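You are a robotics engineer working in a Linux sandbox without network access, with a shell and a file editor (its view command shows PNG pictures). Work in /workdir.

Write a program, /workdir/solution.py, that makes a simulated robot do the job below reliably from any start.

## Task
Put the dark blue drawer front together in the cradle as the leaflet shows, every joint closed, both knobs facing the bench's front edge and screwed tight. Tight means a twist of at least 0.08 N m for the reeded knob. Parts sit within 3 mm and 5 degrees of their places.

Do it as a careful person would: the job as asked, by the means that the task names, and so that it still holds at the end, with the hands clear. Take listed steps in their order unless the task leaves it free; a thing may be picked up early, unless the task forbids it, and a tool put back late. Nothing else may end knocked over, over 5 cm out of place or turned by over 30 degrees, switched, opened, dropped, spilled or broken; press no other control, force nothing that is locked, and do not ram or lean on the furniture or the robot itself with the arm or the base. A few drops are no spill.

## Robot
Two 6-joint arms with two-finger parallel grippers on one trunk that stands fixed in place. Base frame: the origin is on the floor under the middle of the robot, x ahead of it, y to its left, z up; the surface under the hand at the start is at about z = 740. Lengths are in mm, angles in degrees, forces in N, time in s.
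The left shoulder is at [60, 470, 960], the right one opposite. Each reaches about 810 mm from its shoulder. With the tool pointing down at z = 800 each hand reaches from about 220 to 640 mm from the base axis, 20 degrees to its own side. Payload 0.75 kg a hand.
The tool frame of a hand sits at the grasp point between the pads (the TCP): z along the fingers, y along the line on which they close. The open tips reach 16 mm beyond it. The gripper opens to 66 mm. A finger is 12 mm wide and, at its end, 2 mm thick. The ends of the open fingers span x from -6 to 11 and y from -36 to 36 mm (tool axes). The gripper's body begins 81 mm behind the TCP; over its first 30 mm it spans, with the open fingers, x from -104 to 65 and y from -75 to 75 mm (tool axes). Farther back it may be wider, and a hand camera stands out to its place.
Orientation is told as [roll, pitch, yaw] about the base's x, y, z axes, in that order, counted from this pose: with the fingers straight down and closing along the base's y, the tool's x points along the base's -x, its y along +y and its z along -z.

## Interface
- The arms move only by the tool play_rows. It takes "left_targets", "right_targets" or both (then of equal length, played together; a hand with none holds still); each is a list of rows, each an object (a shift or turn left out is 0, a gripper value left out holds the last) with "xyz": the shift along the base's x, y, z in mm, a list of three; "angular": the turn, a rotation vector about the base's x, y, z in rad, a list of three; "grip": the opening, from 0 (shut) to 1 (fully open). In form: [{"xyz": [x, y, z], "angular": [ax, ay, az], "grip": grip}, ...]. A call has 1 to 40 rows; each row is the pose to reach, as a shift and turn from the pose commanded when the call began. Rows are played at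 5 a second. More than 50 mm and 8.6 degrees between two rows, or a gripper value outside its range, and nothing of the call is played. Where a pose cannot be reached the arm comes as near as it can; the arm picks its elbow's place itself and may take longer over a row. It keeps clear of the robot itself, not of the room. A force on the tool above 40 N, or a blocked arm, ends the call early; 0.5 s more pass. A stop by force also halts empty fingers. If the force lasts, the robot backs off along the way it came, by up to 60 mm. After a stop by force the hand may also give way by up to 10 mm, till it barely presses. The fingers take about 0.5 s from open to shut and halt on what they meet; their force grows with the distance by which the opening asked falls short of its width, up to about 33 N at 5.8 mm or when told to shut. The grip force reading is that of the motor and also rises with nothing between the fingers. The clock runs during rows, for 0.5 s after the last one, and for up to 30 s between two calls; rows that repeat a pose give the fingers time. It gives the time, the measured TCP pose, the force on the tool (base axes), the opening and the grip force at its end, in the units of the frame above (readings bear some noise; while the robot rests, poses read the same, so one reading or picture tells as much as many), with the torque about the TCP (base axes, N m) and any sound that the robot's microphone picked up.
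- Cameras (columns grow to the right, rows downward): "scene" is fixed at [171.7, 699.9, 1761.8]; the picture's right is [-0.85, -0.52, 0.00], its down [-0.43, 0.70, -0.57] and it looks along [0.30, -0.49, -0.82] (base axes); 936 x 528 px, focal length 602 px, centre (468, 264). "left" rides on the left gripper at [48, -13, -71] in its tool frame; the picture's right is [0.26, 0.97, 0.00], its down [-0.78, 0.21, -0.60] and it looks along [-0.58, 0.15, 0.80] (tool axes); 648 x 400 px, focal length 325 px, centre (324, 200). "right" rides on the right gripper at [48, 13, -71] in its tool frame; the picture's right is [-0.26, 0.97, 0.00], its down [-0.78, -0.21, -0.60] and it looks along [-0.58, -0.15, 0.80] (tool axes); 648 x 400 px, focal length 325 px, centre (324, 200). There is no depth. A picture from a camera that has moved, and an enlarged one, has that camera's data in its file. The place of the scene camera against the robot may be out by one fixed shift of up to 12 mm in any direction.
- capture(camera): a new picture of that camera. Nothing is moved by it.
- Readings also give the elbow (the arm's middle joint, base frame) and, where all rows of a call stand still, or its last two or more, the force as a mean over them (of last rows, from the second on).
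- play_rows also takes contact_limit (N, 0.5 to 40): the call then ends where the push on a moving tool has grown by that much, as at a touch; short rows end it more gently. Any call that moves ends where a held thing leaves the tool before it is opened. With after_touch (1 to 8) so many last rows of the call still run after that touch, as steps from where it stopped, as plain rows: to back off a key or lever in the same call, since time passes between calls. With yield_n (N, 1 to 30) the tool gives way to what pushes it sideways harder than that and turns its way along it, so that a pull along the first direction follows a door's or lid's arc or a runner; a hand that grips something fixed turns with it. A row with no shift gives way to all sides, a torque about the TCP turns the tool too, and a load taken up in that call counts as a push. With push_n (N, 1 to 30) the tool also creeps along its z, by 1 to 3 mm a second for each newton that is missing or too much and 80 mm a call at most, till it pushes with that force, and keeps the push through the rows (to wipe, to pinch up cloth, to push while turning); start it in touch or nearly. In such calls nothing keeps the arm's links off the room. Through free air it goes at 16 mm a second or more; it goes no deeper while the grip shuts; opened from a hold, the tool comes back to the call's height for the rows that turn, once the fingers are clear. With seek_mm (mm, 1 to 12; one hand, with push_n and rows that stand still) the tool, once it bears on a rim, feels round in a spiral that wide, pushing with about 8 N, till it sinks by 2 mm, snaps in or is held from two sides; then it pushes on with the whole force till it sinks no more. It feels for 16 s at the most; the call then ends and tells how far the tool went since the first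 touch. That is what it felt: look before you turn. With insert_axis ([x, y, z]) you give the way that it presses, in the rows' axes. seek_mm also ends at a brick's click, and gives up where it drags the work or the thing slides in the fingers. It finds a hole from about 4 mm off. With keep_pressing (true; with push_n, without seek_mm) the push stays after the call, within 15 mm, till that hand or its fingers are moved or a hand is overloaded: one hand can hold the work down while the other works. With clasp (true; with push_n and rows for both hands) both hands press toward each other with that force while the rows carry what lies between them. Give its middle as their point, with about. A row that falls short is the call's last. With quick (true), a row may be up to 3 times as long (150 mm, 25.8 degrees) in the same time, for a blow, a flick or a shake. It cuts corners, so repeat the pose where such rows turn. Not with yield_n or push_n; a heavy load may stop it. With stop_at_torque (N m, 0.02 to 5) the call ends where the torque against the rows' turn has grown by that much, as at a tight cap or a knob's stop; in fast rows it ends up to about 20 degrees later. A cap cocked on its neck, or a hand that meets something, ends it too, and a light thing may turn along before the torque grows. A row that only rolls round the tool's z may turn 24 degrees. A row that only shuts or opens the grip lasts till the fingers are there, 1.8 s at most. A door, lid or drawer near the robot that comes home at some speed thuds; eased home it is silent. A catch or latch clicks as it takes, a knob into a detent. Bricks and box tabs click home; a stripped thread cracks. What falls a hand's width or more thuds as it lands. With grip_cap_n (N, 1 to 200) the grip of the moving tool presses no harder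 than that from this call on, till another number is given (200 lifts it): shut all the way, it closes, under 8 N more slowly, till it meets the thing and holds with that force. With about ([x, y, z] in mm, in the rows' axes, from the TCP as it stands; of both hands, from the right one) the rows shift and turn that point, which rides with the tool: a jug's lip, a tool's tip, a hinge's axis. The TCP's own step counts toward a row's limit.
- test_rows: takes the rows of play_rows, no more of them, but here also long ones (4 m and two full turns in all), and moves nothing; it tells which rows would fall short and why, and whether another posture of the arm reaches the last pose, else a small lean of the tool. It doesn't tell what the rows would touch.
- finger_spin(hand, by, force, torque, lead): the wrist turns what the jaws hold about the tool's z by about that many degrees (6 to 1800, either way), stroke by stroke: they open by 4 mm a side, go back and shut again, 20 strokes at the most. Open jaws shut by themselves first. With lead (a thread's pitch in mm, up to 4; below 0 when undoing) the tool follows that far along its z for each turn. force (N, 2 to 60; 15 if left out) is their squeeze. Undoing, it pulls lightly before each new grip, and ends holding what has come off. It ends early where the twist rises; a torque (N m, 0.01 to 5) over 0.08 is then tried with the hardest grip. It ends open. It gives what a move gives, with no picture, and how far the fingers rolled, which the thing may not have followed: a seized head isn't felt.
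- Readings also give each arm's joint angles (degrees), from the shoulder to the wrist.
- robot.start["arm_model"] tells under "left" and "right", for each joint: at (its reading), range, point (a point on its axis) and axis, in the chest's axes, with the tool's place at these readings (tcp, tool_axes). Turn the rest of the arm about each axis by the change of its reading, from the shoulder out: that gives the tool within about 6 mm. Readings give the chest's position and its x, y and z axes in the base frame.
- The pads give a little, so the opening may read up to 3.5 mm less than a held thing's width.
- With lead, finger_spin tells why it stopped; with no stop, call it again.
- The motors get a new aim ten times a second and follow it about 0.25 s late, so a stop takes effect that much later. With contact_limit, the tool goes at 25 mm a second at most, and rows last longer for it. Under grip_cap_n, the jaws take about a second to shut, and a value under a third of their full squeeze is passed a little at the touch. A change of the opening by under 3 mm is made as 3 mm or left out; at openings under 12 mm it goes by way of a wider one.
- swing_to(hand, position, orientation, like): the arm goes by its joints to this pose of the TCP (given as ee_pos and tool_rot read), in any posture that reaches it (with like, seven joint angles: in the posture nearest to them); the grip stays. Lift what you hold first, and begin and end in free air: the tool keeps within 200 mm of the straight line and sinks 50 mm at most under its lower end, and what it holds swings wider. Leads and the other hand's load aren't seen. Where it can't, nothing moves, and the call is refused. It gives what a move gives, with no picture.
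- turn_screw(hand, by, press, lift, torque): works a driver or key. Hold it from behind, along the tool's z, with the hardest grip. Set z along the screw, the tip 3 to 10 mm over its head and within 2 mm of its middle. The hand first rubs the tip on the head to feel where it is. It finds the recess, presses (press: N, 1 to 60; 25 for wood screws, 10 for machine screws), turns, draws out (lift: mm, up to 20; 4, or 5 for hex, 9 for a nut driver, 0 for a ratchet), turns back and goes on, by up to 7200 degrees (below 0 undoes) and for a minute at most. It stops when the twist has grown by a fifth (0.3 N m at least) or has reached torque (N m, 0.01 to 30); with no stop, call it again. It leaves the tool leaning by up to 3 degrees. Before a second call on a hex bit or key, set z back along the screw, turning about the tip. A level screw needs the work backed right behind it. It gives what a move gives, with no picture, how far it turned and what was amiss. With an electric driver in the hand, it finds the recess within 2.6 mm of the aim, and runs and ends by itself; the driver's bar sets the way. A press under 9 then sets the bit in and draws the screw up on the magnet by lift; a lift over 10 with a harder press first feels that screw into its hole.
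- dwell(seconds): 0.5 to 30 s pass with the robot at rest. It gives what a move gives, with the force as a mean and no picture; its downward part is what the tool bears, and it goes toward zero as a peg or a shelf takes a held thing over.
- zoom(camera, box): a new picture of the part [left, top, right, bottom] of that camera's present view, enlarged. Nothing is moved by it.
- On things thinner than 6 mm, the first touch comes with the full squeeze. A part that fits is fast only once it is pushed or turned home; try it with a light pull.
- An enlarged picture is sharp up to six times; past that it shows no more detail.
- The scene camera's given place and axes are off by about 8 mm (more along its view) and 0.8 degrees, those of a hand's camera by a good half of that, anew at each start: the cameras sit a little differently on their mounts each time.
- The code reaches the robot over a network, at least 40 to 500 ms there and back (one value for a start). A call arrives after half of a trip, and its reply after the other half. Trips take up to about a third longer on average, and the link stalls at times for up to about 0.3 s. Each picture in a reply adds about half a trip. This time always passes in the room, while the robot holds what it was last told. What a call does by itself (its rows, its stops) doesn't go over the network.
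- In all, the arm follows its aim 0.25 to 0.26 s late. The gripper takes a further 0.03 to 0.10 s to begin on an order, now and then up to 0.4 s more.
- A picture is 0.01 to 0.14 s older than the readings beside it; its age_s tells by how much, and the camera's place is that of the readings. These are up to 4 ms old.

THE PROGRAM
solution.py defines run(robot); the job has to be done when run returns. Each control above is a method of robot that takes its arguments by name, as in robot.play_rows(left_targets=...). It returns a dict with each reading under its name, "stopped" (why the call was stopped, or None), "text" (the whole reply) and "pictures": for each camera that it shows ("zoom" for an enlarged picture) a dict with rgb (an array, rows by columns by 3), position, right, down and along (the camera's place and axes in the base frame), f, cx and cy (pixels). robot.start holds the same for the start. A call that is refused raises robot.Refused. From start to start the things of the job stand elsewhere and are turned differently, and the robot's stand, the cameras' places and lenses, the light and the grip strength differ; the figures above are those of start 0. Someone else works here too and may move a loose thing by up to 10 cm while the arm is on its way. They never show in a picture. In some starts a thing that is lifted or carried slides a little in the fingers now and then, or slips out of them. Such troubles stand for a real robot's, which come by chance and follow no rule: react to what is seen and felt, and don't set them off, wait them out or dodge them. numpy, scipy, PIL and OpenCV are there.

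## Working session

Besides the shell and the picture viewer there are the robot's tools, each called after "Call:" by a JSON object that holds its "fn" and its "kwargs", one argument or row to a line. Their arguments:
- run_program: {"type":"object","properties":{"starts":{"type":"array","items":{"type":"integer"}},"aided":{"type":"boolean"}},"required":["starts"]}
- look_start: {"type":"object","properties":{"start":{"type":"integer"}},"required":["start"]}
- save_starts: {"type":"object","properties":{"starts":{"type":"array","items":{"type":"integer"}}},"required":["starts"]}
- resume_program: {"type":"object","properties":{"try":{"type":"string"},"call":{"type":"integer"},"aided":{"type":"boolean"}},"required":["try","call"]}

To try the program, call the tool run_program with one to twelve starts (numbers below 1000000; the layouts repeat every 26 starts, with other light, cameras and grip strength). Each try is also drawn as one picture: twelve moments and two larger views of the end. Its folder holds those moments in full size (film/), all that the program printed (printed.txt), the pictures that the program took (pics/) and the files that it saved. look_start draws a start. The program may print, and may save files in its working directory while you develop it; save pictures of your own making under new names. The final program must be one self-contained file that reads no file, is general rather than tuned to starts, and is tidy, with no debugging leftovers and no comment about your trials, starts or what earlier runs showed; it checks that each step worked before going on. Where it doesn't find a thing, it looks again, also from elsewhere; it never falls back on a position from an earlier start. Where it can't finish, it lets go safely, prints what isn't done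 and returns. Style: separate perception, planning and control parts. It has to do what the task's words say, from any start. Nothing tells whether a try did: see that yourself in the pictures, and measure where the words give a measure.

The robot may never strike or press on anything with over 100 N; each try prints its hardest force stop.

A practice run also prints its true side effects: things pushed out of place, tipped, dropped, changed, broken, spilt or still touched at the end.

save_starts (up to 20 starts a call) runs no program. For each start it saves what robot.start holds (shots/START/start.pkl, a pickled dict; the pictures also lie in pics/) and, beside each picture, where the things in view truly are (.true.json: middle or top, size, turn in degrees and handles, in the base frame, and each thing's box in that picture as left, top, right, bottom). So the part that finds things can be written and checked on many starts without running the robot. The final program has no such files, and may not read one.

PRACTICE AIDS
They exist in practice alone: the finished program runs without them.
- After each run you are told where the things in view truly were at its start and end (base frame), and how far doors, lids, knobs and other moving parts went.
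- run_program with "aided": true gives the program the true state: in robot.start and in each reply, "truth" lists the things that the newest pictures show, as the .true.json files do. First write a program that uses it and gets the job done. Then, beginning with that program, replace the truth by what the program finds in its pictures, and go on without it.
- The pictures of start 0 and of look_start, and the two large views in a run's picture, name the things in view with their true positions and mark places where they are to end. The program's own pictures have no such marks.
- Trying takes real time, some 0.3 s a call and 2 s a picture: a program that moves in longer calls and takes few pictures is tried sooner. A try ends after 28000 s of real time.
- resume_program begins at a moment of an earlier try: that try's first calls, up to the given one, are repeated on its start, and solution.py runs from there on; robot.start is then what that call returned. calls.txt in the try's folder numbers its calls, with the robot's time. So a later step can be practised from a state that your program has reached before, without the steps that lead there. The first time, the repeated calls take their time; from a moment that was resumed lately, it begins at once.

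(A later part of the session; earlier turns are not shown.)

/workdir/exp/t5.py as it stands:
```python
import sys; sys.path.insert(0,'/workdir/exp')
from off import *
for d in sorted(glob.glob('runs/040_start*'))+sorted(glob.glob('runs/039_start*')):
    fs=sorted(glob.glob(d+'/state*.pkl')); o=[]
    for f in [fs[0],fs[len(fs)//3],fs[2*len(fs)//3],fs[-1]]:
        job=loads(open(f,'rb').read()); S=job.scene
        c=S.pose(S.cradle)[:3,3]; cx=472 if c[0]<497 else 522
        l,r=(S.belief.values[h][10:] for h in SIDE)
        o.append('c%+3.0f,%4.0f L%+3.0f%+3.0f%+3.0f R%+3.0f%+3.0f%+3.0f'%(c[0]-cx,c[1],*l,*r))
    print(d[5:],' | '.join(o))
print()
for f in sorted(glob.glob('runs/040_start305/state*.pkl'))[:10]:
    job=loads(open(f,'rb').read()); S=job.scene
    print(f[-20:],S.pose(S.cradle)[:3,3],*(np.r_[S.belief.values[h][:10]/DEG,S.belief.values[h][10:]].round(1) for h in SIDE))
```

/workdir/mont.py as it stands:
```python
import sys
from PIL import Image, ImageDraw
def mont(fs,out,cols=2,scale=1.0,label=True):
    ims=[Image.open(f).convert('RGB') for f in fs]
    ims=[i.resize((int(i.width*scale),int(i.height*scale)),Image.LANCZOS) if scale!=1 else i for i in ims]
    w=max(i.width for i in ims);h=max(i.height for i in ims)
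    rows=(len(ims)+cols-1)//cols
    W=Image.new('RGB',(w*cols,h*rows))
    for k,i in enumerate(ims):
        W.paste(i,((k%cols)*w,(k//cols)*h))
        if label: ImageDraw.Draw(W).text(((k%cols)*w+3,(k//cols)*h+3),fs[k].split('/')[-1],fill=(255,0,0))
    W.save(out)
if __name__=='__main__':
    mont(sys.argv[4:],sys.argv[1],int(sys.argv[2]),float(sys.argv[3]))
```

```bash
cd /workdir && cat dev/j_skills.py
```

```text
# ======================================================================================
# Control: taking, passing on and fitting parts
# ======================================================================================


class Fitter(Hands):
    """The skills of the job. Each checks its outcome and raises a Setback if that is wrong."""

    PADS = np.array([(0, 0, 12), (0, 0, -12), (0, 12, 0)], float)
    KNOB_CLEAR, LIGHT_GRIP, FIRM_GRIP = 39.0, 8, 14
    STEADYING_PUSH, LEANING_PUSH = 12.0, 1.0
    SNUG_TWIST, LASTING_TWIST, TIGHT_TWIST = 0.1, 0.17, 0.27

    def find(self, cameras, thing, focus=None):
        """Measures where a thing is, from the cameras named; those but the first are enlarged to the focus."""
        self.expect([self.view(camera, focus if k else None) for k, camera in enumerate(cameras)], thing)

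    def grasp_of(self, thing):
        return thing.grasp.measured(self.scene.belief.values[thing.name])

    def close_on(self, hand, thing, grasp, cameras):
        """From the end of the grasp's way in: goes in by sight and shuts the fingers."""
        scene = self.scene
        self.find(cameras, thing)
        seen = scene.pose(thing)
        self.glide(hand, grasp.approach(seen)[1])
        self.find(cameras, thing)
        tool = grasp.approach(scene.pose(thing))[0]
        if gap(tool, seen @ grasp.tool)[0] > 9:
            self.glide(hand, grasp.approach(seen)[2])
            raise Lost(thing)
        try:
            self.glide(hand, tool, stride=7)
            self.settle(hand, tool, self.PADS, 1.3, tries=3)
            self.grip(hand, 0)
            if gap(scene.tool(hand), tool)[0] > 7:
                raise Setback(f"the hand doesn't get to the {thing.family}")
            if not grasp.width - 4.2 < scene.opening[hand] < grasp.width + 2.5:
                grasp.discredit()
                raise Lost(thing)
        except Setback:
            self.open_and_leave(hand, grasp, scene.pose(thing))
            raise

    def open_and_leave(self, hand, grasp, T):
        self.grip(hand, grasp.opening)
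        tools = grasp.approach(T)
        start = self.scene.tool(hand)
        self.glide(hand, *(shifted(start, tool[:3, 3] - tools[0][:3, 3]) for tool in tools[1:]), stride=8)

    def pick(self, thing, option):
        hand, grasp = option.arm.hand, option.grasp
        self.travel(option.arm, grasp.opening)
        self.close_on(hand, thing, grasp, [hand])
        self.scene.hold(hand, thing, grasp.squared or grasp)
        self.sync()
        self.glide(hand, shifted(self.scene.tool(hand), 45 * EZ), stride=9)
        self.find([hand], thing)

    def pass_on(self, thing, meeting):
        """Hands a part to the other hand."""
        scene, giver, taker, grasp = self.scene, thing.holder, other(thing.holder), meeting.grasp
        self.travel(meeting.arm)
        self.find([giver], thing)
        self.travel(self.arm(taker).reaching(grasp.approach(scene.pose(thing))[2], 6 * DEG), grasp.opening)
        self.close_on(taker, thing, grasp, [taker, giver])
        given, T = self.grasp_of(thing), scene.pose(thing)
        scene.hold(taker, thing, grasp)
        self.open_and_leave(giver, given, T)
        self.find([taker, giver], thing)

    def lay_down(self, thing, option):
        scene, hand = self.scene, thing.holder
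        self.travel(self.arm(hand).reaching(shifted(option.pose @ option.grasp.tool, 45 * EZ), 6 * DEG))
        for height in (8, 0):
            with contextlib.suppress(Lost):
                self.find([hand], thing)
            tool = shifted(option.pose @ self.grasp_of(thing).tool, (height - 1) * EZ)
            self.glide(hand, tool, stride=8, free=height > 0)
        self.ease(hand)
        grasp = self.grasp_of(thing)
        scene.let_go(thing)
        self.open_and_leave(hand, grasp, scene.pose(thing))
        self.find([hand], thing)

    # Fitting a part into its slot

    def aim(self, slot, thing, lift, nudge=0.0, roll=0.0):
        """The tool's pose with the held part so far from home, shifted by the nudge and turned round the way in."""
        poses = self.scene.pose
        socket = slot.upright_socket(poses, poses(self.scene.cradle)) if slot.grooved(lift) else slot.socket(poses)
        return socket @ shifted(slot.raised(lift), nudge) @ pose(rot_x(roll)) @ self.grasp_of(thing).tool

    def offsets(self, slot, thing, nudge=0.0):
        """How far the part's leading points are from home, along the way in and (as vectors) aside; and its turn."""
        T, points = inverse(slot.socket(self.scene.pose)) @ self.scene.pose(thing), slot.leading_points()
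        ways = apply(T, points) - apply(slot.offset, points) - nudge
        lifts = -ways @ slot.way
        return lifts, ways + lifts[:, None] * slot.way, gap(T, slot.offset)[1]

    def joint_points(self, slot, lift):
        """Points that show the part's leading end and what it goes into."""
        base = self.scene.pose(slot.base.thing)
        return np.vstack([apply(base @ slot.raised(lift + more), slot.leading_points()) for more in (0, 10)])

    def watch(self, hand, slot, grasp, anew=False):
        """Puts the free hand's camera where it sees the joint, or sees it from a new side; returns the cameras to use.

        Of a rail, the near end counts most: only an end tells where the rail is along its length.
        """
        arm, base, points = self.arm(hand), self.scene.pose(slot.base.thing), self.joint_points(slot, slot.depth + 6)
        tools = [base @ slot.raised(lift) @ grasp.tool for lift in (0, slot.depth / 2, slot.depth)]
        tools += grasp.approach(base @ slot.offset)[1:]
        tools += [base @ slot.offset @ pose(rot_x(roll)) @ grasp.tool for roll in slot.rolls]
        avoid = [there for tool in tools if (there := arm.reaching(tool, np.pi))]
        if slot.kind is RAIL:
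            nearness = SIDE[hand] * points[:, 1]
            points = np.vstack([points] + 5 * [points[nearness > nearness.max() - 8]])
        if anew:
            across = 1.6 * unit(points.mean(0) - self.scene.belief.pose(self.scene.camera(other(hand)))[:3, 3])
        elif len(slot.guides) == 3:
            across = EX
        else:
            across = unit(points.mean(0) - (tools[2] @ self.scene.belief.values[hand + " camera"])[:3, 3])
        goal = self.viewpoint(other(hand), points, avoid, across=across)
        if not goal:
            self.park(other(hand))
            return [hand, "scene"]
        self.travel(goal, FULL_OPENING)
        return [hand, other(hand)]

    def look_at_joint(self, slot, thing, entry, cameras):
        self.scene.sway(touched=self.offsets(slot, thing)[0].min() < slot.depth + 1)
        self.find(cameras, thing, self.joint_points(slot, entry))

    def line_up(self, slot, thing, entry, nudge, cameras):
        """Brings the part's leading end, by sight, just short of an entry. What a groove guides is left to it."""
        guided = slot.grooved(entry + 3.5)
        loose_ways = [slot.way] + guided * [EX]
        for attempt in range(6):
            points = apply(self.scene.belief.values[thing.name], slot.leading_points())
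            self.settle(thing.holder, self.aim(slot, thing, entry + 3.5, nudge), points, 0.7, loose_ways)
            self.look_at_joint(slot, thing, entry, cameras)
            lifts, aside, angle = self.offsets(slot, thing, nudge)
            miss = np.abs(aside[:, 1]) if guided else np.linalg.norm(aside, axis=1)
            square = angle < (1.5 + 2 * guided + 0.3 * attempt) * DEG
            if square and miss.max() < 0.9 + 0.2 * attempt and lifts.max() < entry + 7:
                return

    def push(self, slot, thing, lift, nudge, force):
        """Moves the part on to so far from home, and presses there with a force."""
        way = self.scene.pose(slot.base.thing)[:3, :3] @ slot.way
        self.press(thing.holder, self.aim(slot, thing, lift, nudge), force * way)
        return self.offsets(slot, thing)[0]

    def step_in(self, slot, thing, entry, nudge):
        """Takes the part gently a little past an entry, and more firmly if it seems to be only just in."""
        lift = self.push(slot, thing, entry - 4.5, nudge, 0).max()
        if lift > entry - 2.5:
            lift = self.push(slot, thing, entry - 4.5, nudge, 3).max()
        if entry - 2.5 < lift < entry - 0.5:
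            self.push(slot, thing, entry - 6, nudge, 6)

    def push_home(self, slot, thing, force):
        """Pushes the part to its stop, harder where it sticks, and presses it there with a force."""
        lift, extra = self.offsets(slot, thing)[0].mean(), 0
        while extra < 15:
            target = max(lift - 16, slot.stop)
            before, lift = lift, self.push(slot, thing, target, 0, extra + force * (target == 0)).mean()
            if lift < slot.stop + 2:
                break
            extra += 5 * (before - lift < 2)

    def draw_back(self, slot, thing, lift):
        """Draws a held part straight back till it is so far from home."""
        way = self.scene.pose(slot.base.thing)[:3, :3] @ slot.way * (self.offsets(slot, thing)[0].min() - lift)
        self.glide(thing.holder, shifted(self.scene.tool(thing.holder), way), stride=8)

    def look_round(self, slot, thing, entry, cameras):
        """Puts less trust in what is known, and looks at a joint from where the cameras are and from a new side."""
        self.scene.relax(0.3)
        self.find(cameras, thing, self.joint_points(slot, entry))
        cameras[:] = self.watch(thing.holder, slot, self.grasp_of(thing), anew=True)
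        self.find(cameras, thing, self.joint_points(slot, entry))

    def enter(self, slot, thing, cameras):
        """Takes a held part as far into its slot as it goes without being turned, and looks after each step."""
        tries, pushes, entry = dict.fromkeys(slot.entries, 0), 0, slot.depth
        while True:
            self.look_at_joint(slot, thing, entry, cameras)
            lift = self.offsets(slot, thing)[0].max()
            entry = max((entry for entry in slot.entries if lift > entry - 1.8), default=0)
            thing.identified |= entry < slot.depth
            if pushes and lift < slot.stop + 2 + 0.6 * pushes:
                return
            if pushes == 3 or entry and tries[entry] == len(slot.nudges(entry)):
                raise Setback(f"the {slot.title} won't go in")
            if entry:
                if tries[entry] == 2:
                    self.look_round(slot, thing, entry, cameras)
                nudge = slot.nudges(entry)[tries[entry]]
                tries[entry] += 1
                self.line_up(slot, thing, entry, nudge, cameras)
                self.step_in(slot, thing, entry, nudge)
            else:
                pushes += 1
                self.push_home(slot, thing, 5 * pushes)

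    def stand_up(self, slot, thing, cameras):
        """Brings a rail that is home and still held, and the front with it, to where it belongs in the cradle."""
        scene, hand = self.scene, thing.holder
        self.ease(hand)
        for attempt in range(3):
            home = slot.nominal(scene.pose(scene.cradle))
            if abs(apply(inverse(home), scene.pose(thing)[:3, 3])[0]) < 1 + 0.4 * attempt:
                break
            self.settle(hand, home @ self.grasp_of(thing).tool, self.PADS, 0.6, [EZ])
            scene.sway()
            self.find(cameras, thing)

    def fit(self, slot, thing, cameras):
        """Brings a part that is held before or in its slot home, and lets go of it.

        If that fails it is drawn back, but for a knob that is well on its stud and may have caught the thread.
        """
        scene, hand = self.scene, thing.holder
        try:
            self.enter(slot, thing, cameras)
            if slot.kind is KNOB:
                tools = [self.aim(slot, thing, slot.stop, roll=roll) for roll in slot.rolls]
                self.glide(hand, *tools, stride=25, free=False)
            elif slot.kind is RAIL:
                self.stand_up(slot, thing, cameras)
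        except Setback:
            inside = self.offsets(slot, thing)[0].mean() < min(slot.entries) - 4
            if self.grips(hand) and not (inside and slot.kind is KNOB):
                self.draw_back(slot, thing, slot.depth + 14)
                raise
            if not inside:
                raise
        grasp, T, base = self.grasp_of(thing), scene.pose(thing), slot.base.thing
        scene.seat(thing, base, inverse(scene.pose(base)) @ slot.socket(scene.pose) @ slot.raised(slot.stop))
        slot.thing = thing
        self.ease(hand)
        self.open_and_leave(hand, grasp, T)
        scene.sway(touched=False)
        self.find(cameras, thing)
        if slot.kind is not KNOB:
            self.check_home(slot)

    def check_home(self, slot):
        lifts, aside, angle = self.offsets(slot, slot.thing)
        if lifts.mean() > 2.5 or lifts.max() > 4 or np.linalg.norm(aside, axis=1).max() > 8 or angle > 6 * DEG:
            raise Setback(f"the {slot.title} isn't home")
        roll, rise = (0.03, 0.05) if slot.base.kind is CRADLE else (0.3, 0.5)
        play = spread((roll, 1.5, 0.7), (2.5, 0.6, rise))
        self.scene.belief.loosen(slot.thing.name, spread((0.1, 0, 0), (0, 0, 0.5)))
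        self.scene.belief.observe(slot.thing.frame, slot.base.thing.frame, slot.offset, play)
        slot.fast = True

    def insert(self, slot, thing, put):
        """Takes a held part to its slot and puts it in."""
        hand = thing.holder
        self.scene.turn(thing, inverse(put.turn))
        self.travel(put.arm)
        self.find([hand], thing)
        self.glide(hand, self.aim(slot, thing, slot.depth + 12))
        self.fit(slot, thing, self.watch(hand, slot, self.grasp_of(thing)))

    def reseat(self, slot):
        """Takes hold of a part that doesn't sit right in its slot, and brings it home."""
        thing = slot.thing
        option = Planner(self.space(), thing, slot).regrasp()
        if not option:
            raise Setback(f"the {slot.title} is out of reach")
        hand = option.arm.hand
        self.travel(option.arm, option.grasp.opening)
        cameras = self.watch(hand, slot, option.grasp)
        self.close_on(hand, thing, option.grasp, cameras)
        self.scene.hold(hand, thing, option.grasp)
        slot.thing = None
        self.sync()
        self.fit(slot, thing, cameras)

    # Screwing a knob tight

    def centre_on(self, hand, slot):
        """Measures a knob on its stud and puts the open fingers round it; returns how far it is from home."""
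        scene, knob = self.scene, slot.thing
        self.grip(hand, self.KNOB_CLEAR)
        scene.sway()
        scene.belief.loosen(knob.name, spread((0, 0.7, 0.7), (1, 0.3, 0.3)))
        self.find([hand], knob)
        axes = axes_from(scene.pose(slot.base.thing)[:3, 0], scene.tool(hand)[:3, 1])
        self.settle(hand, pose(axes, apply(scene.pose(knob), -KNOB_GRIP * EX)), self.PADS, 0.9)
        return self.offsets(slot, knob)[0].mean()

    def twist(self, hand, moves, squeeze):
        """Rolls and grips as told, and returns the twist at the end. After a stop, the front is held down anew."""
        stopped = self.arms.twist(hand, moves, squeeze)
        torque = self.arms.torque(hand)
        self.sync()
        if stopped and self.steadying:
            self.press(self.steadying, self.scene.tool(self.steadying), -self.STEADYING_PUSH * EZ)
        return torque

    def run_down(self, hand, start, end, strokes):
        """Turns a knob by light strokes while the hand stays centred; returns their number, and if it got stiff."""
        centre = self.scene.tool(hand)[:3, 3]
        for count in range(1, strokes + 1):
            torque = self.twist(hand, [(self.KNOB_CLEAR, start), (0, end)], self.LIGHT_GRIP)
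            stiff = torque > self.SNUG_TWIST or self.scene.opening[hand] < 20
            if stiff or np.linalg.norm(self.scene.tool(hand)[:3, 3] - centre) > 2.5:
                break
        return count, stiff

    def feel_home(self, hand, start, end):
        """Turns a knob by one stroke in short pieces; True as soon as it gets stiff."""
        self.twist(hand, [(self.KNOB_CLEAR, start), (0, start)], self.FIRM_GRIP)
        for angle in np.linspace(start, end, int(abs(end - start) / (22 * DEG)) + 2)[1:]:
            before = self.scene.tool(hand)[:3, 3]
            torque = self.twist(hand, [(0, angle)], self.FIRM_GRIP)
            jump = np.linalg.norm(self.scene.tool(hand)[:3, 3] - before)
            if torque > self.SNUG_TWIST + 0.02 or jump > 1.8 or self.scene.opening[hand] < KNOB_WIDTH - 4:
                return True
        return False

    def pull_tight(self, hand, start):
        """Turns a knob on by small steps with the hardest grip; True once it bears a twist that shows it tight."""
        torques = []
        self.twist(hand, [(self.KNOB_CLEAR, start)], HARDEST_GRIP)
        for angle in np.arange(1, 10) * 1.1 * DEG:
            torques.append(self.twist(hand, [(0, start + SIDE[hand] * angle)], HARDEST_GRIP))
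            if self.scene.opening[hand] < KNOB_WIDTH - 6 or len(torques) > 3 and max(torques[-2:]) < self.SNUG_TWIST:
                return False
            if len(torques) > 1 and torques[-2] > self.SNUG_TWIST and torques[-1] > self.TIGHT_TWIST:
                return True
        return np.mean(torques[-5:]) > self.LASTING_TWIST

    def screw(self, hand, slot):
        """Screws the knob at hand down its stud and tight. The longer it is stiff, the less its look counts."""
        strokes, stiffness, lift = 0, 0, self.centre_on(hand, slot)
        start, end = self.space().stroke(self.arm(hand))
        lead = PITCH * max(abs(end - start) / (2 * np.pi), 0.1)
        while strokes * lead < 3 * THREAD:
            if lift < (1.5 + stiffness if stiffness else 0.7) and self.pull_tight(hand, start):
                slot.fast = True
                return
            if lift > THREAD - 0.3:
                self.grip(hand, 0)
                self.glide(hand, self.scene.tool(hand) @ pose(None, min(lift - THREAD + 2, 3) * EZ), free=False)
            free = min(int((lift - 1.5) / lead), 5)
            count, stiff = self.run_down(hand, start, end, free) if free > 0 else (1, self.feel_home(hand, start, end))
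            strokes, stiffness, lift = strokes + count, stiff * (stiffness + 1), self.centre_on(hand, slot)
        raise Setback(f"the {slot.title} doesn't get tight")

    def steady(self, option, rail, cameras):
        """Takes hold of the top rail, stands the front upright and holds it down."""
        scene, hand = self.scene, option.arm.hand
        self.travel(option.arm, option.grasp.opening)
        scene.sway()
        self.close_on(hand, rail.thing, option.grasp, cameras)
        self.steadying, self.settled = hand, False
        target = tool = rail.nominal(scene.pose(scene.cradle)) @ option.grasp.tool
        self.settle(hand, tool, self.PADS, 0.8, [EZ])
        for _ in range(3):
            self.press(hand, target, -self.STEADYING_PUSH * EZ)
            miss = (scene.tool(hand) - tool)[:3, 3] * (1, 1, 0)
            if np.linalg.norm(miss) < 1.2:
                break
            target = shifted(target, -miss)
        scene.sway()

    def release(self, option, rail):
        """Takes the steadying hand off the top rail, and leaves the front upright.

        One finger leans the front back, so that its foot slides up to the front cheeks, and lets it down gently.
        """
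        hand, grasp, home = option.arm.hand, option.grasp, rail.nominal(self.scene.pose(self.scene.cradle))
        self.steadying = None
        try:
            self.ease(hand)
            self.grip(hand, grasp.opening)
            self.press(hand, shifted(home @ grasp.tool, LEAN_BACK * EX), self.LEANING_PUSH * EX, stride=3)
            self.glide(hand, home @ grasp.tool, stride=2)
            self.settled = True
        finally:
            self.grip(hand, grasp.opening)
            self.glide(hand, *grasp.approach(home)[1:], stride=8)
        self.scene.sway()

    def straighten(self, rail):
        """Stands the front upright by the middle of its top rail."""
        cradle = self.scene.pose(self.scene.cradle)
        holder = cheapest(rail_hold(self.space(), rail, cradle, hand, self.room.middle) for hand in SIDE)
        if not holder:
            raise Setback(f"the {rail.title} is out of reach")
        try:
            self.steady(holder, rail, [holder.arm.hand, other(holder.arm.hand)])
        finally:
            if self.steadying:
                self.release(holder, rail)

    def tighten(self, slot, rail):
        """Screws a knob tight that sits on its stud, while the other hand steadies the front if it can."""
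        scene, knob = self.scene, slot.thing
        turner, holder = screwing(self.space(), slot, rail, scene.pose(scene.cradle))
        if not turner:
            raise Setback(f"the {slot.title} is out of reach")
        hand = turner.arm.hand
        self.travel(turner.arm, self.KNOB_CLEAR)
        try:
            if holder:
                self.steady(holder, rail, [other(hand), hand])
                if np.abs(self.arm(hand).q - turner.arm.q).max() > 5 * DEG:
                    self.travel(turner.arm, self.KNOB_CLEAR)
            self.find([hand], knob)
            self.glide(hand, turner.grasp.approach(scene.pose(slot.base.thing) @ slot.raised(THREAD))[1])
            try:
                self.screw(hand, slot)
            finally:
                T = scene.pose(knob)
                self.open_and_leave(hand, turner.grasp.measured(inverse(scene.tool(hand)) @ T), T)
        finally:
            if self.steadying:
                self.release(holder, rail)
```

```bash
cd /workdir && timeout 500 python3 exp/t5.py; grep -n "PLATFORM\|ROBOT_BASE\|BENCH_FRONT" dev/*.py
```

```text
040_start286 c +2,  89 L +0 -4 +1 R -1 +2 +2 | c +4,  87 L +2 -7 +1 R +5 +0 +5 | c +3,  89 L -2 -8 -3 R +3 -1 +1 | c +2,  91 L +0 -4 +2 R +5 -0 +1
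040_start288 c +3, -12 L +1 -3 +3 R -3 +3 +1 | c +2, -10 L -1 -1 +0 R -3 +3 +0 | c +0,  -9 L -1 +1 +2 R -4 +3 +2 | c +1,  -8 L -1 +2 +2 R -3 +2 +3
040_start290 c -2, -62 L -2 +1 +0 R -1 -1 +6 | c -5, -62 L -9 -0 -1 R +0 -0 -2 | c -2, -61 L -8 +0 +0 R +3 -5 -0 | c -3, -62 L -7 +0 +1 R +3 -5 -1
040_start293 c -3,  41 L -0 -3 +2 R -0 +3 +4 | c -3,  41 L +3 -1 +1 R -1 +5 +2 | c -1,  40 L +5 -2 +2 R +2 +3 +2 | c -1,  40 L +5 -2 +2 R +2 +3 +1
040_start295 c +4, 137 L -2 -0 +2 R +2 +0 +5 | c +1, 137 L -8 -0 +1 R +2 -2 +3 | c +1, 139 L-10 -1 +3 R +1 -0 +1 | c -2, 138 L-11 +1 +3 R -0 -0 +2
040_start297 c +0,  96 L +0 -1 +4 R -3 +2 +1 | c -1,  92 L +0 -4 +1 R -4 -3 +2 | c -0,  92 L +1 -2 +1 R -4 -2 +0 | c +0,  92 L +1 -3 +1 R -4 -4 +1
040_start299 c -1,-106 L -2 +2 -0 R -1 -2 +1 | c +0,-105 L -4 +2 +0 R +2 -3 -2 | c +0,-104 L -5 +3 -0 R +2 -4 -0 | c +0,-104 L -4 +3 -1 R +2 -3 -0
040_start300 c +5,  89 L -1 -2 +3 R -2 +4 +0 | c +5,  85 L +3 -0 +2 R -8 +3 -0 | c +2,  85 L +4 -0 +3 R-12 +1 -0 | c +3,  85 L +3 -0 +1 R-12 +1 -0
040_start301 c -1,  90 L -2 +1 +3 R +1 +0 +5 | c -0,  85 L +1 -0 +4 R -0 -1 -0 | c -1,  87 L +0 +1 +4 R -1 -1 -0 | c -1,  87 L +0 +1 +4 R -1 -2 +1
040_start302 c +3,  91 L -3 -1 -0 R -0 +2 +3 | c +7,  88 L +2 -3 +2 R +4 +2 +1 | c +6,  91 L +1 -1 +2 R +4 +2 +4 | c +6,  91 L +1 -0 +2 R +4 +2 +5
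040_start304 c -0,  95 L -3 -1 +1 R -0 +1 +4 | c -3,  90 L -3 -3 +1 R -2 -2 +3 | c -4,  90 L -5 -3 +2 R -2 -2 +2 | c -4,  90 L -5 -2 +2 R -3 -3 +4
040_start305 c -1,  91 L +0 +0 +4 R -2 +1 +2 | c-16,  97 L-19 +3 +2 R -8 +1 +1 | c-16,  97 L-20 +2 +2 R -9 +2 -1 | c-16,  97 L-20 +2 +2 R -9 +2 -1
039_start235 c +4,  89 L -2 +1 +2 R +1 -1 +3 | c +5,  90 L -2 +1 +0 R +5 +0 -3 | c +6,  90 L -1 +1 -0 R +7 -1 -2 | c +6,  90 L -1 +0 -0 R +7 -2 -1
039_start258 c +1,  94 L -0 +1 +1 R -2 -2 +3 | c -2,  96 L -3 +2 +1 R -1 -2 +2 | c -1,  97 L -2 +3 +2 R +1 -2 +2 | c -1,  97 L -2 +3 +2 R +1 -3 +3
039_start259 c -1,  90 L -3 -4 +1 R -2 +3 -1 | c -6,  93 L -8 -3 +1 R -2 +3 +2 | c -3,  90 L -5 -3 -0 R -2 +2 +3 | c -3,  91 L -5 -4 +0 R -2 +0 +4
039_start261 c +3,  91 L -5 +1 +2 R -1 -1 +0 | c +0,  91 L -6 +1 +0 R +1 -0 -3 | c +1,  92 L -6 +2 -0 R +1 +0 -2 | c +1,  92 L -6 +2 -0 R +0 -0 -1
039_start263 c +4,  88 L -2 -2 +3 R +1 +0 +3 | c +2,  88 L -3 -2 +1 R +1 -1 -1 | c +1,  91 L -5 +0 +1 R +3 +1 -2 | c +0,  90 L -4 -1 +1 R +2 -2 -0
039_start265 c +6,  90 L +3 +1 +2 R -0 -1 +0 | c +4,  90 L +3 +2 +2 R +1 -2 +2 | c +2,  90 L +2 +0 +1 R +0 -2 -4 | c +2,  88 L -0 -1 -0 R -1 -5 +0
039_start266 c +8, 139 L -3 +2 +1 R +1 -2 -0 | c +8, 140 L -4 +3 +1 R +5 -3 +3 | c +9, 140 L -3 +3 +1 R +5 -2 +2 | c +8, 140 L -4 +3 +1 R +5 -4 +3
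039_start268 c -2, -59 L -0 -4 -1 R +0 +1 +3 | c -2, -58 L +2 -2 +2 R +1 +4 +1 | c -2, -59 L +2 -3 +3 R +2 +3 +1 | c -2, -59 L +2 -2 +3 R +2 +3 +1
039_start270 c +2,  -6 L +3 +1 +4 R -4 -1 -0 | c +2,  -9 L +5 -2 +1 R -2 -5 -1 | c +2,  -9 L +5 -1 +3 R -2 -6 -1 | c +2,  -9 L +6 -1 +2 R -1 -5 -1
039_start272 c +2, -12 L -1 -2 +4 R -5 -3 +3 | c +2, -11 L -2 -1 +3 R -6 -2 +1 | c +2, -10 L -2 +0 +2 R -6 -3 +0 | c +1, -11 L -2 +1 +2 R -5 -3 +0
039_start275 c +0,  90 L -2 +1 +1 R -0 +1 +6 | c -3,  87 L -3 +0 +2 R -3 -1 -0 | c -5,  84 L -3 -2 +3 R -6 -2 -1 | c -3,  85 L -4 -2 +4 R -5 -2 -1
039_start277 c +1,  93 L +1 +0 +1 R -1 +0 +2 | c -1,  97 L +2 +7 -1 R -2 +6 -1 | c -1,  96 L +2 +7 -2 R -3 +6 -3 | c -2,  97 L +1 +7 -4 R -2 +6 -2

state0016_t44.70.pkl [471.09  91.21 740.  ] [-0.6  0.3  0.1  1.4  0.6 -1.9 -0.  -0.   0.   0.3  0.2  0.5  3.5] [ 0.2  0.7 -0.3 -1.  -0.5  1.5 -0.  -0.1 -0.1 -0.1 -2.3  1.   2.5]
tate0058_t101.00.pkl [459.03  90.66 739.99] [ -0.7   0.2   0.1   1.4   0.6  -1.9   0.   -0.   -0.1   0.2 -12.2  -0.7   3.3] [ 1.1 -0.6 -1.4 -0.8 -1.3  2.2  0.1  0.8  0.6 -0.5 -7.1  0.6  6.4]
tate0103_t170.30.pkl [457.19  92.2  739.97] [ -1.    0.5  -0.2   1.5   0.7  -2.2   0.   -0.    0.1   0.4 -15.9  -0.5   3.5] [ 1.1 -0.5 -1.7 -0.8 -1.2  2.2  0.1  0.8  0.6 -0.4 -8.5  0.4  5.3]
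tate0162_t267.00.pkl [457.13  93.86 739.97] [ -1.    0.4  -0.2   1.5   0.8  -2.1   0.   -0.    0.3   0.  -16.7   0.8   2.7] [ 1.1 -0.6 -1.6 -0.7 -1.2  1.8  0.1  0.7  0.2 -0.  -8.   0.3  2.7]
tate0207_t338.20.pkl [457.49  95.85 739.99] [ -1.2   0.3  -0.3   1.5   0.8  -2.1   0.   -0.    0.2   0.1 -18.3   1.    2.1] [ 1.3 -0.3 -1.3 -0.8 -1.1  1.8  0.1  0.6  0.6 -0.4 -6.6  0.8  2.9]
tate0255_t420.50.pkl [456.14  97.04 739.98] [ -1.2   0.3  -0.2   1.5   0.8  -2.1   0.   -0.    0.1   0.2 -19.4   2.7   2. ] [ 1.3 -0.3 -1.  -1.  -1.1  2.   0.   0.5  0.1 -0.3 -8.1  1.3  1.4]
tate0313_t507.00.pkl [456.14  97.19 739.98] [ -1.2   0.3  -0.3   1.5   0.8  -2.1   0.   -0.    0.1   0.1 -19.6   2.8   2.1] [ 1.2 -0.5 -0.7 -1.  -1.1  2.1  0.   0.4  0.  -0.3 -8.1  1.6  1.1]
tate0384_t608.50.pkl [455.67  97.76 739.98] [ -1.3   0.4  -0.3   1.4   0.8  -2.1  -0.   -0.    0.    0.1 -20.3   3.3   2.1] [ 1.3 -0.5 -0.6 -1.1 -1.1  2.   0.   0.3 -0.2 -0.2 -8.2  1.8  0.4]
tate0423_t682.40.pkl [456.12  96.71 739.99] [ -1.2   0.4  -0.4   1.5   0.8  -2.2  -0.   -0.    0.    0.2 -20.    2.1   2.4] [ 1.2 -0.7 -0.4 -1.1 -1.   2.   0.   0.3 -0.2 -0.3 -8.5  1.6 -0.8]
tate0429_t694.80.pkl [456.09  96.67 739.99] [ -1.2   0.4  -0.4   1.5   0.8  -2.2   0.   -0.    0.    0.2 -20.    2.1   2.3] [ 1.2 -0.7 -0.3 -1.2 -1.   2.   0.   0.3 -0.1 -0.3 -8.5  1.7 -1. ]
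dev/b_parts.py:31:BENCH_Z, BENCH_FRONT = 740.0, 270.0
dev/b_parts.py:82:BENCH_TOP = Shape([box((700, 1900, 30), (BENCH_FRONT + 365, 0, BENCH_Z - 15), BENCH),
dev/b_parts.py:83:                   box((15, 1900, 30), (BENCH_FRONT + 7.5, 0, BENCH_Z - 15), GREEN)], 0)
dev/b_parts.py:127:PLATFORM = (np.array([-80, 0, 415.0]), np.array([255, 700, 415.0]))
dev/b_parts.py:128:ROBOT_BASE = Shape([box(2 * PLATFORM[1], PLATFORM[0], ROBOT)]
dev/e_search.py:28:    XS, YS = np.arange(BENCH_FRONT - 30, 830, CELL), np.arange(-780, 820, CELL)
dev/f_scene.py:178:        return bodies + [(None, ROBOT_BASE), (None, BENCH_TOP)]
dev/f_scene.py:509:        return apply(T, kind.probes)[:, 0].mean() > BENCH_FRONT - 3
dev/g_plan.py:23:    overhang = BENCH_FRONT + 40 - points[:, 0].min()
dev/g_plan.py:115:    FLOOR = [PLATFORM, (np.array([BENCH_FRONT + 500, 0, BENCH_Z - 50]), np.array([500, 1500, 50]))]
dev/g_plan.py:164:        return np.r_[clear, centres[starts[2]:, 0].mean() - BENCH_FRONT if arm.kind else np.inf]
dev/g_plan.py:589:            place = RANDOM.uniform((BENCH_FRONT + 25, -560, 0), (640, 560, 8 * careless))
dev/i_hands.py:221:                    and points[:, 0].min() > BENCH_FRONT + 5)
```

```bash
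cd /workdir && head -90 runs/040_start305/log.txt | cut -c1-220
```

```text
[11 12] MOUNT left True [-1.3  2.  -7.3] [-0.1  0.5 -0.1]
[11 12] MOUNT right True [ 0.9 -0.   8.5] [ 0.1 -0.4 -0.1]
[11 12] survey tied 8 of 8 ra7[319 119 750] ra9[385  95 763] mu20[400 408 750] mu27[327 434 751] mu34[480 396 749] cr38[470  92 740] kn42[434 606 740] pa48[ 395 -181  757] pa51[ 614 -115  741] kn55[ 399 -340  740] [] 11s
[13 38]     look rail 7 d1.2/0.2 152/161 81/81   
[15 43]     look upright 34 d0.4/0.3 111/132 53/58 49/58   
[16 45] checkpoint
[16 45] PICK rail 9 left w20 at[ 0.  4. 12.] z[ 0.  -0.3 -1. ] x[ 0.  -1.   0.3] cost 0.3 q [ 44.  31.  95.  15.  44. 122.] bottom rail
[18 52]     look rail 9 d2.8/2.2 106/106 57/92 92/92   
[20 54]     look rail 9 d0.9/0.3 81/83 46/46   
[24 60]     look rail 9 d0.4/0.3 78/86 24/24   
[24 60]   held w20 at[ 0.  4. 12.] z[-0.  -0.3 -1. ] x[ 0.  -1.   0.3] width 19.3
[24 60] INSERT bottom rail left cost 0.1 q [ 38.  42.  69.  13.  60. 123.]
[26 63]     look rail 9 d0.2/0.2 72/73 37/37   
[28 72]     lift 33.6..34.2 aside 1.7 [-0.3 -1.3 33.9] rot [ 0.1 -0.2 -0.2] lean 0.0 F [ 1. -2.  2.]
[30 72]     look rail 9 d1.8/0.7 193/204 132/134   
[30 72]     lift 33.7..35.8 aside 1.7 [ 0.5 -1.2 34.7] rot [-0.3 -0.9 -0.1] lean 0.0 F [ 1. -2.  2.]
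[35 79]     settle [ 0.4 -1.2  9.2] [-0.8 -1.   1.9] [0.6 0.5 0.5] [ 0.8 -0.5 -0.2] [-0.4  1.  -0.4] [ 0.3  0.4 -1.9] F [ 13. -10.  -4.]
[35 79]     lift 23.6..23.7 aside 0.7 [ 0.3  0.4 23.6] rot [-0.  -0.1  0.1] lean 0.0 F [ 13. -10.  -4.]
[37 79]     look rail 9 d0.3/0.4 167/181 106/107   
[37 79]     lift 22.5..23.5 aside 1.6 [ 0.8  0.6 23. ] rot [-0.1 -0.5  0.2] lean 0.0 F [ 13. -10.  -4.]
[39 82]     lift 25.2..26.1 aside 1.0 [ 0.4 -0.5 25.7] rot [ 0.1  0.2 -0.1] lean 0.0 F [-12.  10.   0.]
[41 82]     look rail 9 d0.4/0.2 165/179 104/107   
[41 82]     lift 26.1..27.0 aside 1.0 [ 0.3 -0.6 26.6] rot [ 0.1  0.1 -0.2] lean 0.0 F [-12.  10.   0.]
[41 82]   STEP bottom rail 22 [0. 0. 0.]
[42 85]     lift 18.1..19.8 aside 0.3 [-0.1 -0.1 18.9] rot [-0.3  0.1 -0. ] lean 0.0 F [-0.  1.  4.]
[43 86]     lift 15.6..17.3 aside 1.2 [ 0.1  1.1 16.4] rot [ 0.3 -0.3 -0. ] lean 0.0 F [-2.  0.  2.]
[43 86]     lift 15.6..17.3 aside 1.2 [ 0.1  1.1 16.4] rot [ 0.3 -0.3 -0. ] lean 0.0 F [-2.  0.  2.]
[45 86]     look rail 9 d0.5/0.1 176/183 100/102   
[45 86]     lift 15.3..16.9 aside 1.2 [ 0.3  1.  16.1] rot [ 0.2 -0.4 -0. ] lean 0.0 F [-2.  0.  2.]
[45 86]   PUSH bottom rail 5
[45 86]     lift 15.3..16.9 aside 1.2 [ 0.3  1.  16.1] rot [ 0.2 -0.4 -0. ] lean 0.0 F [-2.  0.  2.]
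[46 89]     lift 1.3..2.3 aside 1.2 [0.7 0.  1.8] rot [ 0.1 -0.2  0.1] lean 0.0 F [-11.   9.   2.]
[46 89]     lift 1.3..2.3 aside 1.2 [0.7 0.  1.8] rot [ 0.1 -0.2  0.1] lean 0.0 F [-11.   9.   2.]
[48 89]     look rail 9 d0.2/0.5 151/156 56/59   
[48 89]     lift 0.8..2.9 aside 0.9 [0.6 0.  1.9] rot [0.3 0.3 0.1] lean 0.0 F [-11.   9.   2.]
[48 89]   PUSH bottom rail 10
[48 89]     lift 0.8..2.9 aside 0.9 [0.6 0.  1.9] rot [0.3 0.3 0.1] lean 0.0 F [-11.   9.   2.]
[49 91]     lift -2.6..1.8 aside 2.2 [ 0.3  0.9 -0.4] rot [ 0.7 -0.6 -0.4] lean 0.0 F [ 14. -14.  12.]
[49 91]     lift -2.6..1.8 aside 2.2 [ 0.3  0.9 -0.4] rot [ 0.7 -0.6 -0.4] lean 0.0 F [ 14. -14.  12.]
[51 91]     look rail 9 d0.2/0.6 150/154 38/39   
[51 91]     lift -1.1..0.6 aside 0.8 [ 0.2  0.5 -0.2] rot [ 0.2 -0.6 -0. ] lean 0.0 F [ 14. -14.  12.]
[57 98]     look rail 9 d2.4/0.3 199/208 39/40   
[57 98]     lift -3.2..-1.3 aside 1.0 [-0.7  0.2 -2.3] rot [-0.3 -0.   0.1] lean 0.0 F 
[58 101] checkpoint
[58 101] PICK upright 34 left w45 at[-11.   0.  -1.] z[0.9 0.  0.5] x[ 0.5  0.  -0.9] cost 0.4 q [  -4.   31.  102.   33.   55. -119.] left stile
[61 117]     look upright 34 d0.4/0.3 128/152 46/50 46/50   
[63 119]     look upright 34 d1.0/0.3 94/115 54/60 55/61   
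[68 126]     look upright 34 d0.9/1.0 104/123 60/66 54/66   
[68 126]   held w45 at[-10.  -0.  -1.] z[0.9 0.  0.5] x[ 0.5  0.  -0.9] width 44.2
[68 126] INSERT left stile left cost 0.2 q [  44.   15.  129. -112.   42.  -38.]
[70 136]     look upright 34 d1.7/3.9 85/96 25/58 47/59   
[72 141]     lift 29.5..29.6 aside 2.0 [-1.7 -0.5 29.5] rot [ 0.3  0.2 -0.2] lean -0.0 F [2. 0. 4.]
[74 141]     look upright 34 d0.3/0.8 111/241 87/128 71/139   
[74 141]     lift 29.2..29.3 aside 2.7 [-2.3 -0.2 29.2] rot [0.3 0.2 0.7] lean -0.0 F [2. 0. 4.]
[77 146]     settle [-2.2 -0.3  5.8] [-1.1  0.2 -1.7] [ 0.9 -1.9  0.5] [0.6 0.5 0.2] F [  6.  -7. -10.]
[77 146]     lift 23.7..23.7 aside 1.1 [ 0.6  0.5 23.7] rot [ 0.  -0.1  0.4] lean -0.0 F [  6.  -7. -10.]
[79 146]     look upright 34 d0.2/0.2 124/231 3/25 20/24 95/134 97/134   
[79 146]     lift 24.0..24.1 aside 1.4 [ 1.9  0.1 24.1] rot [0.  0.5 0.5] lean -0.5 F [  6.  -7. -10.]
[80 149]     lift 23.1..23.2 aside 0.8 [-0.8  0.5 23.2] rot [-0.2 -0.  -0.2] lean -0.5 F [ 3. -2.  4.]
[82 149]     look upright 34 d0.1/0.1 151/234 89/129 92/129   
[82 149]     lift 23.0..23.1 aside 1.2 [-1.3 -0.1 23. ] rot [-0.1 -0.1 -0.2] lean -0.4 F [ 3. -2.  4.]
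[83 151]     lift 24.2..24.3 aside 0.6 [-0.3  0.1 24.3] rot [0.2 0.1 0. ] lean -0.4 F [-3.  2. -9.]
[85 151]     look upright 34 d0.3/0.0 150/235 82/129 85/129   
[85 151]     lift 25.2..25.3 aside 0.7 [ 0.8  0.  25.3] rot [0.1 0.1 0.2] lean -0.6 F [-3.  2. -9.]
[85 151]   STEP left stile 20.0 [0. 0. 0.]
[86 154]     lift 16.0..16.0 aside 0.6 [ 0.2  0.3 16. ] rot [-0.1 -0.2 -0.1] lean -0.6 F [ 3. -2.  5.]
[86 154]     lift 16.0..16.0 aside 0.6 [ 0.2  0.3 16. ] rot [-0.1 -0.2 -0.1] lean -0.6 F [ 3. -2.  5.]
[88 154]     look upright 34 d0.3/0.1 147/226 81/114 80/118   
[88 154]     lift 15.8..15.9 aside 0.2 [ 0.6  0.2 15.8] rot [-0.   0.4 -0.1] lean -1.2 F [ 3. -2.  5.]
[89 156]     lift 15.1..15.2 aside 1.8 [ 2.3  0.5 15.2] rot [-0.   0.5 -0.1] lean -1.2 F [-7.  5.  5.]
[91 156]     look upright 34 d0.2/0.1 146/235 82/111 81/110   
[91 156]     lift 15.1..15.3 aside 1.0 [-1.   0.4 15.1] rot [ 0.  -1.5 -0. ] lean 0.8 F [-7.  5.  5.]
[91 156]   STEP left stile 10.0 [0. 0. 0.]
[92 159]     lift 4.8..4.9 aside 1.1 [0.1 0.4 4.8] rot [-0.1 -0.8 -0. ] lean 0.8 F [-6.  4.  7.]
[92 159]     lift 4.8..4.9 aside 1.1 [0.1 0.4 4.8] rot [-0.1 -0.8 -0. ] lean 0.8 F [-6.  4.  7.]
[94 159]     look upright 34 d0.3/0.1 139/231 81/106 79/104   
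[94 159]     lift 4.4..4.5 aside 0.6 [-0.2  0.4  4.5] rot [-0.1 -0.6  0.1] lean 0.8 F [-6.  4.  7.]
[94 159]   PUSH left stile 5
[94 159]     lift 4.4..4.5 aside 0.6 [-0.2  0.4  4.5] rot [-0.1 -0.6  0.1] lean 0.8 F [-6.  4.  7.]
[95 162]     lift -0.9..-0.8 aside 0.9 [ 0.   1.  -0.9] rot [-0.2 -0.2  0.2] lean 0.8 F [ 1. -0. 10.]
[95 162]     lift -0.9..-0.8 aside 0.9 [ 0.   1.  -0.9] rot [-0.2 -0.2  0.2] lean 0.8 F [ 1. -0. 10.]
[97 162]     look upright 34 d0.2/0.0 151/237 76/94 75/92   
[97 162]     lift -1.3..-1.1 aside 0.7 [ 0.7  1.  -1.2] rot [-0.3  0.5  0.2] lean 0.2 F [ 1. -0. 10.]
[102 168]     look upright 34 d2.9/0.6 173/274 59/63   
[102 168]     lift -2.3..-2.2 aside 1.4 [ 1.8  0.5 -2.3] rot [0.2 0.5 0.1] lean -0.1 F 
[103 170] checkpoint
[103 170] PICK upright 27 left w45 at[-11.   0.  -1.] z[0.9 0.  0.5] x[ 0.5  0.  -0.9] cost 2.2 q [ -14.   10.  140.   43.   41. -131.] right stile
[105 182]     look upright 27 d1.1/0.2 94/171 0/65 55/66 51/51   
[107 184]     look upright 27 d0.8/0.2 142/168 59/60   
[111 190]     look upright 27 d0.7/0.4 80/105 41/48 41/48   
```

```bash
cd /workdir && ls runs/040_start305/look00[2-8]*.jpg | head -40; python3 mont.py /tmp/m.png 2 0.75 runs/040_start305/look0030.jpg runs/040_start305/look0057.jpg runs/040_start305/look0074.jpg runs/040_start305/look0079.jpg
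```

```text
runs/040_start305/look0020.jpg
runs/040_start305/look0024.jpg
runs/040_start305/look0026.jpg
runs/040_start305/look0030.jpg
runs/040_start305/look0037.jpg
runs/040_start305/look0041.jpg
runs/040_start305/look0045.jpg
runs/040_start305/look0048.jpg
runs/040_start305/look0051.jpg
runs/040_start305/look0057.jpg
runs/040_start305/look0061.jpg
runs/040_start305/look0063.jpg
runs/040_start305/look0068.jpg
runs/040_start305/look0070.jpg
runs/040_start305/look0074.jpg
runs/040_start305/look0079.jpg
runs/040_start305/look0082.jpg
runs/040_start305/look0085.jpg
runs/040_start305/look0088.jpg
```

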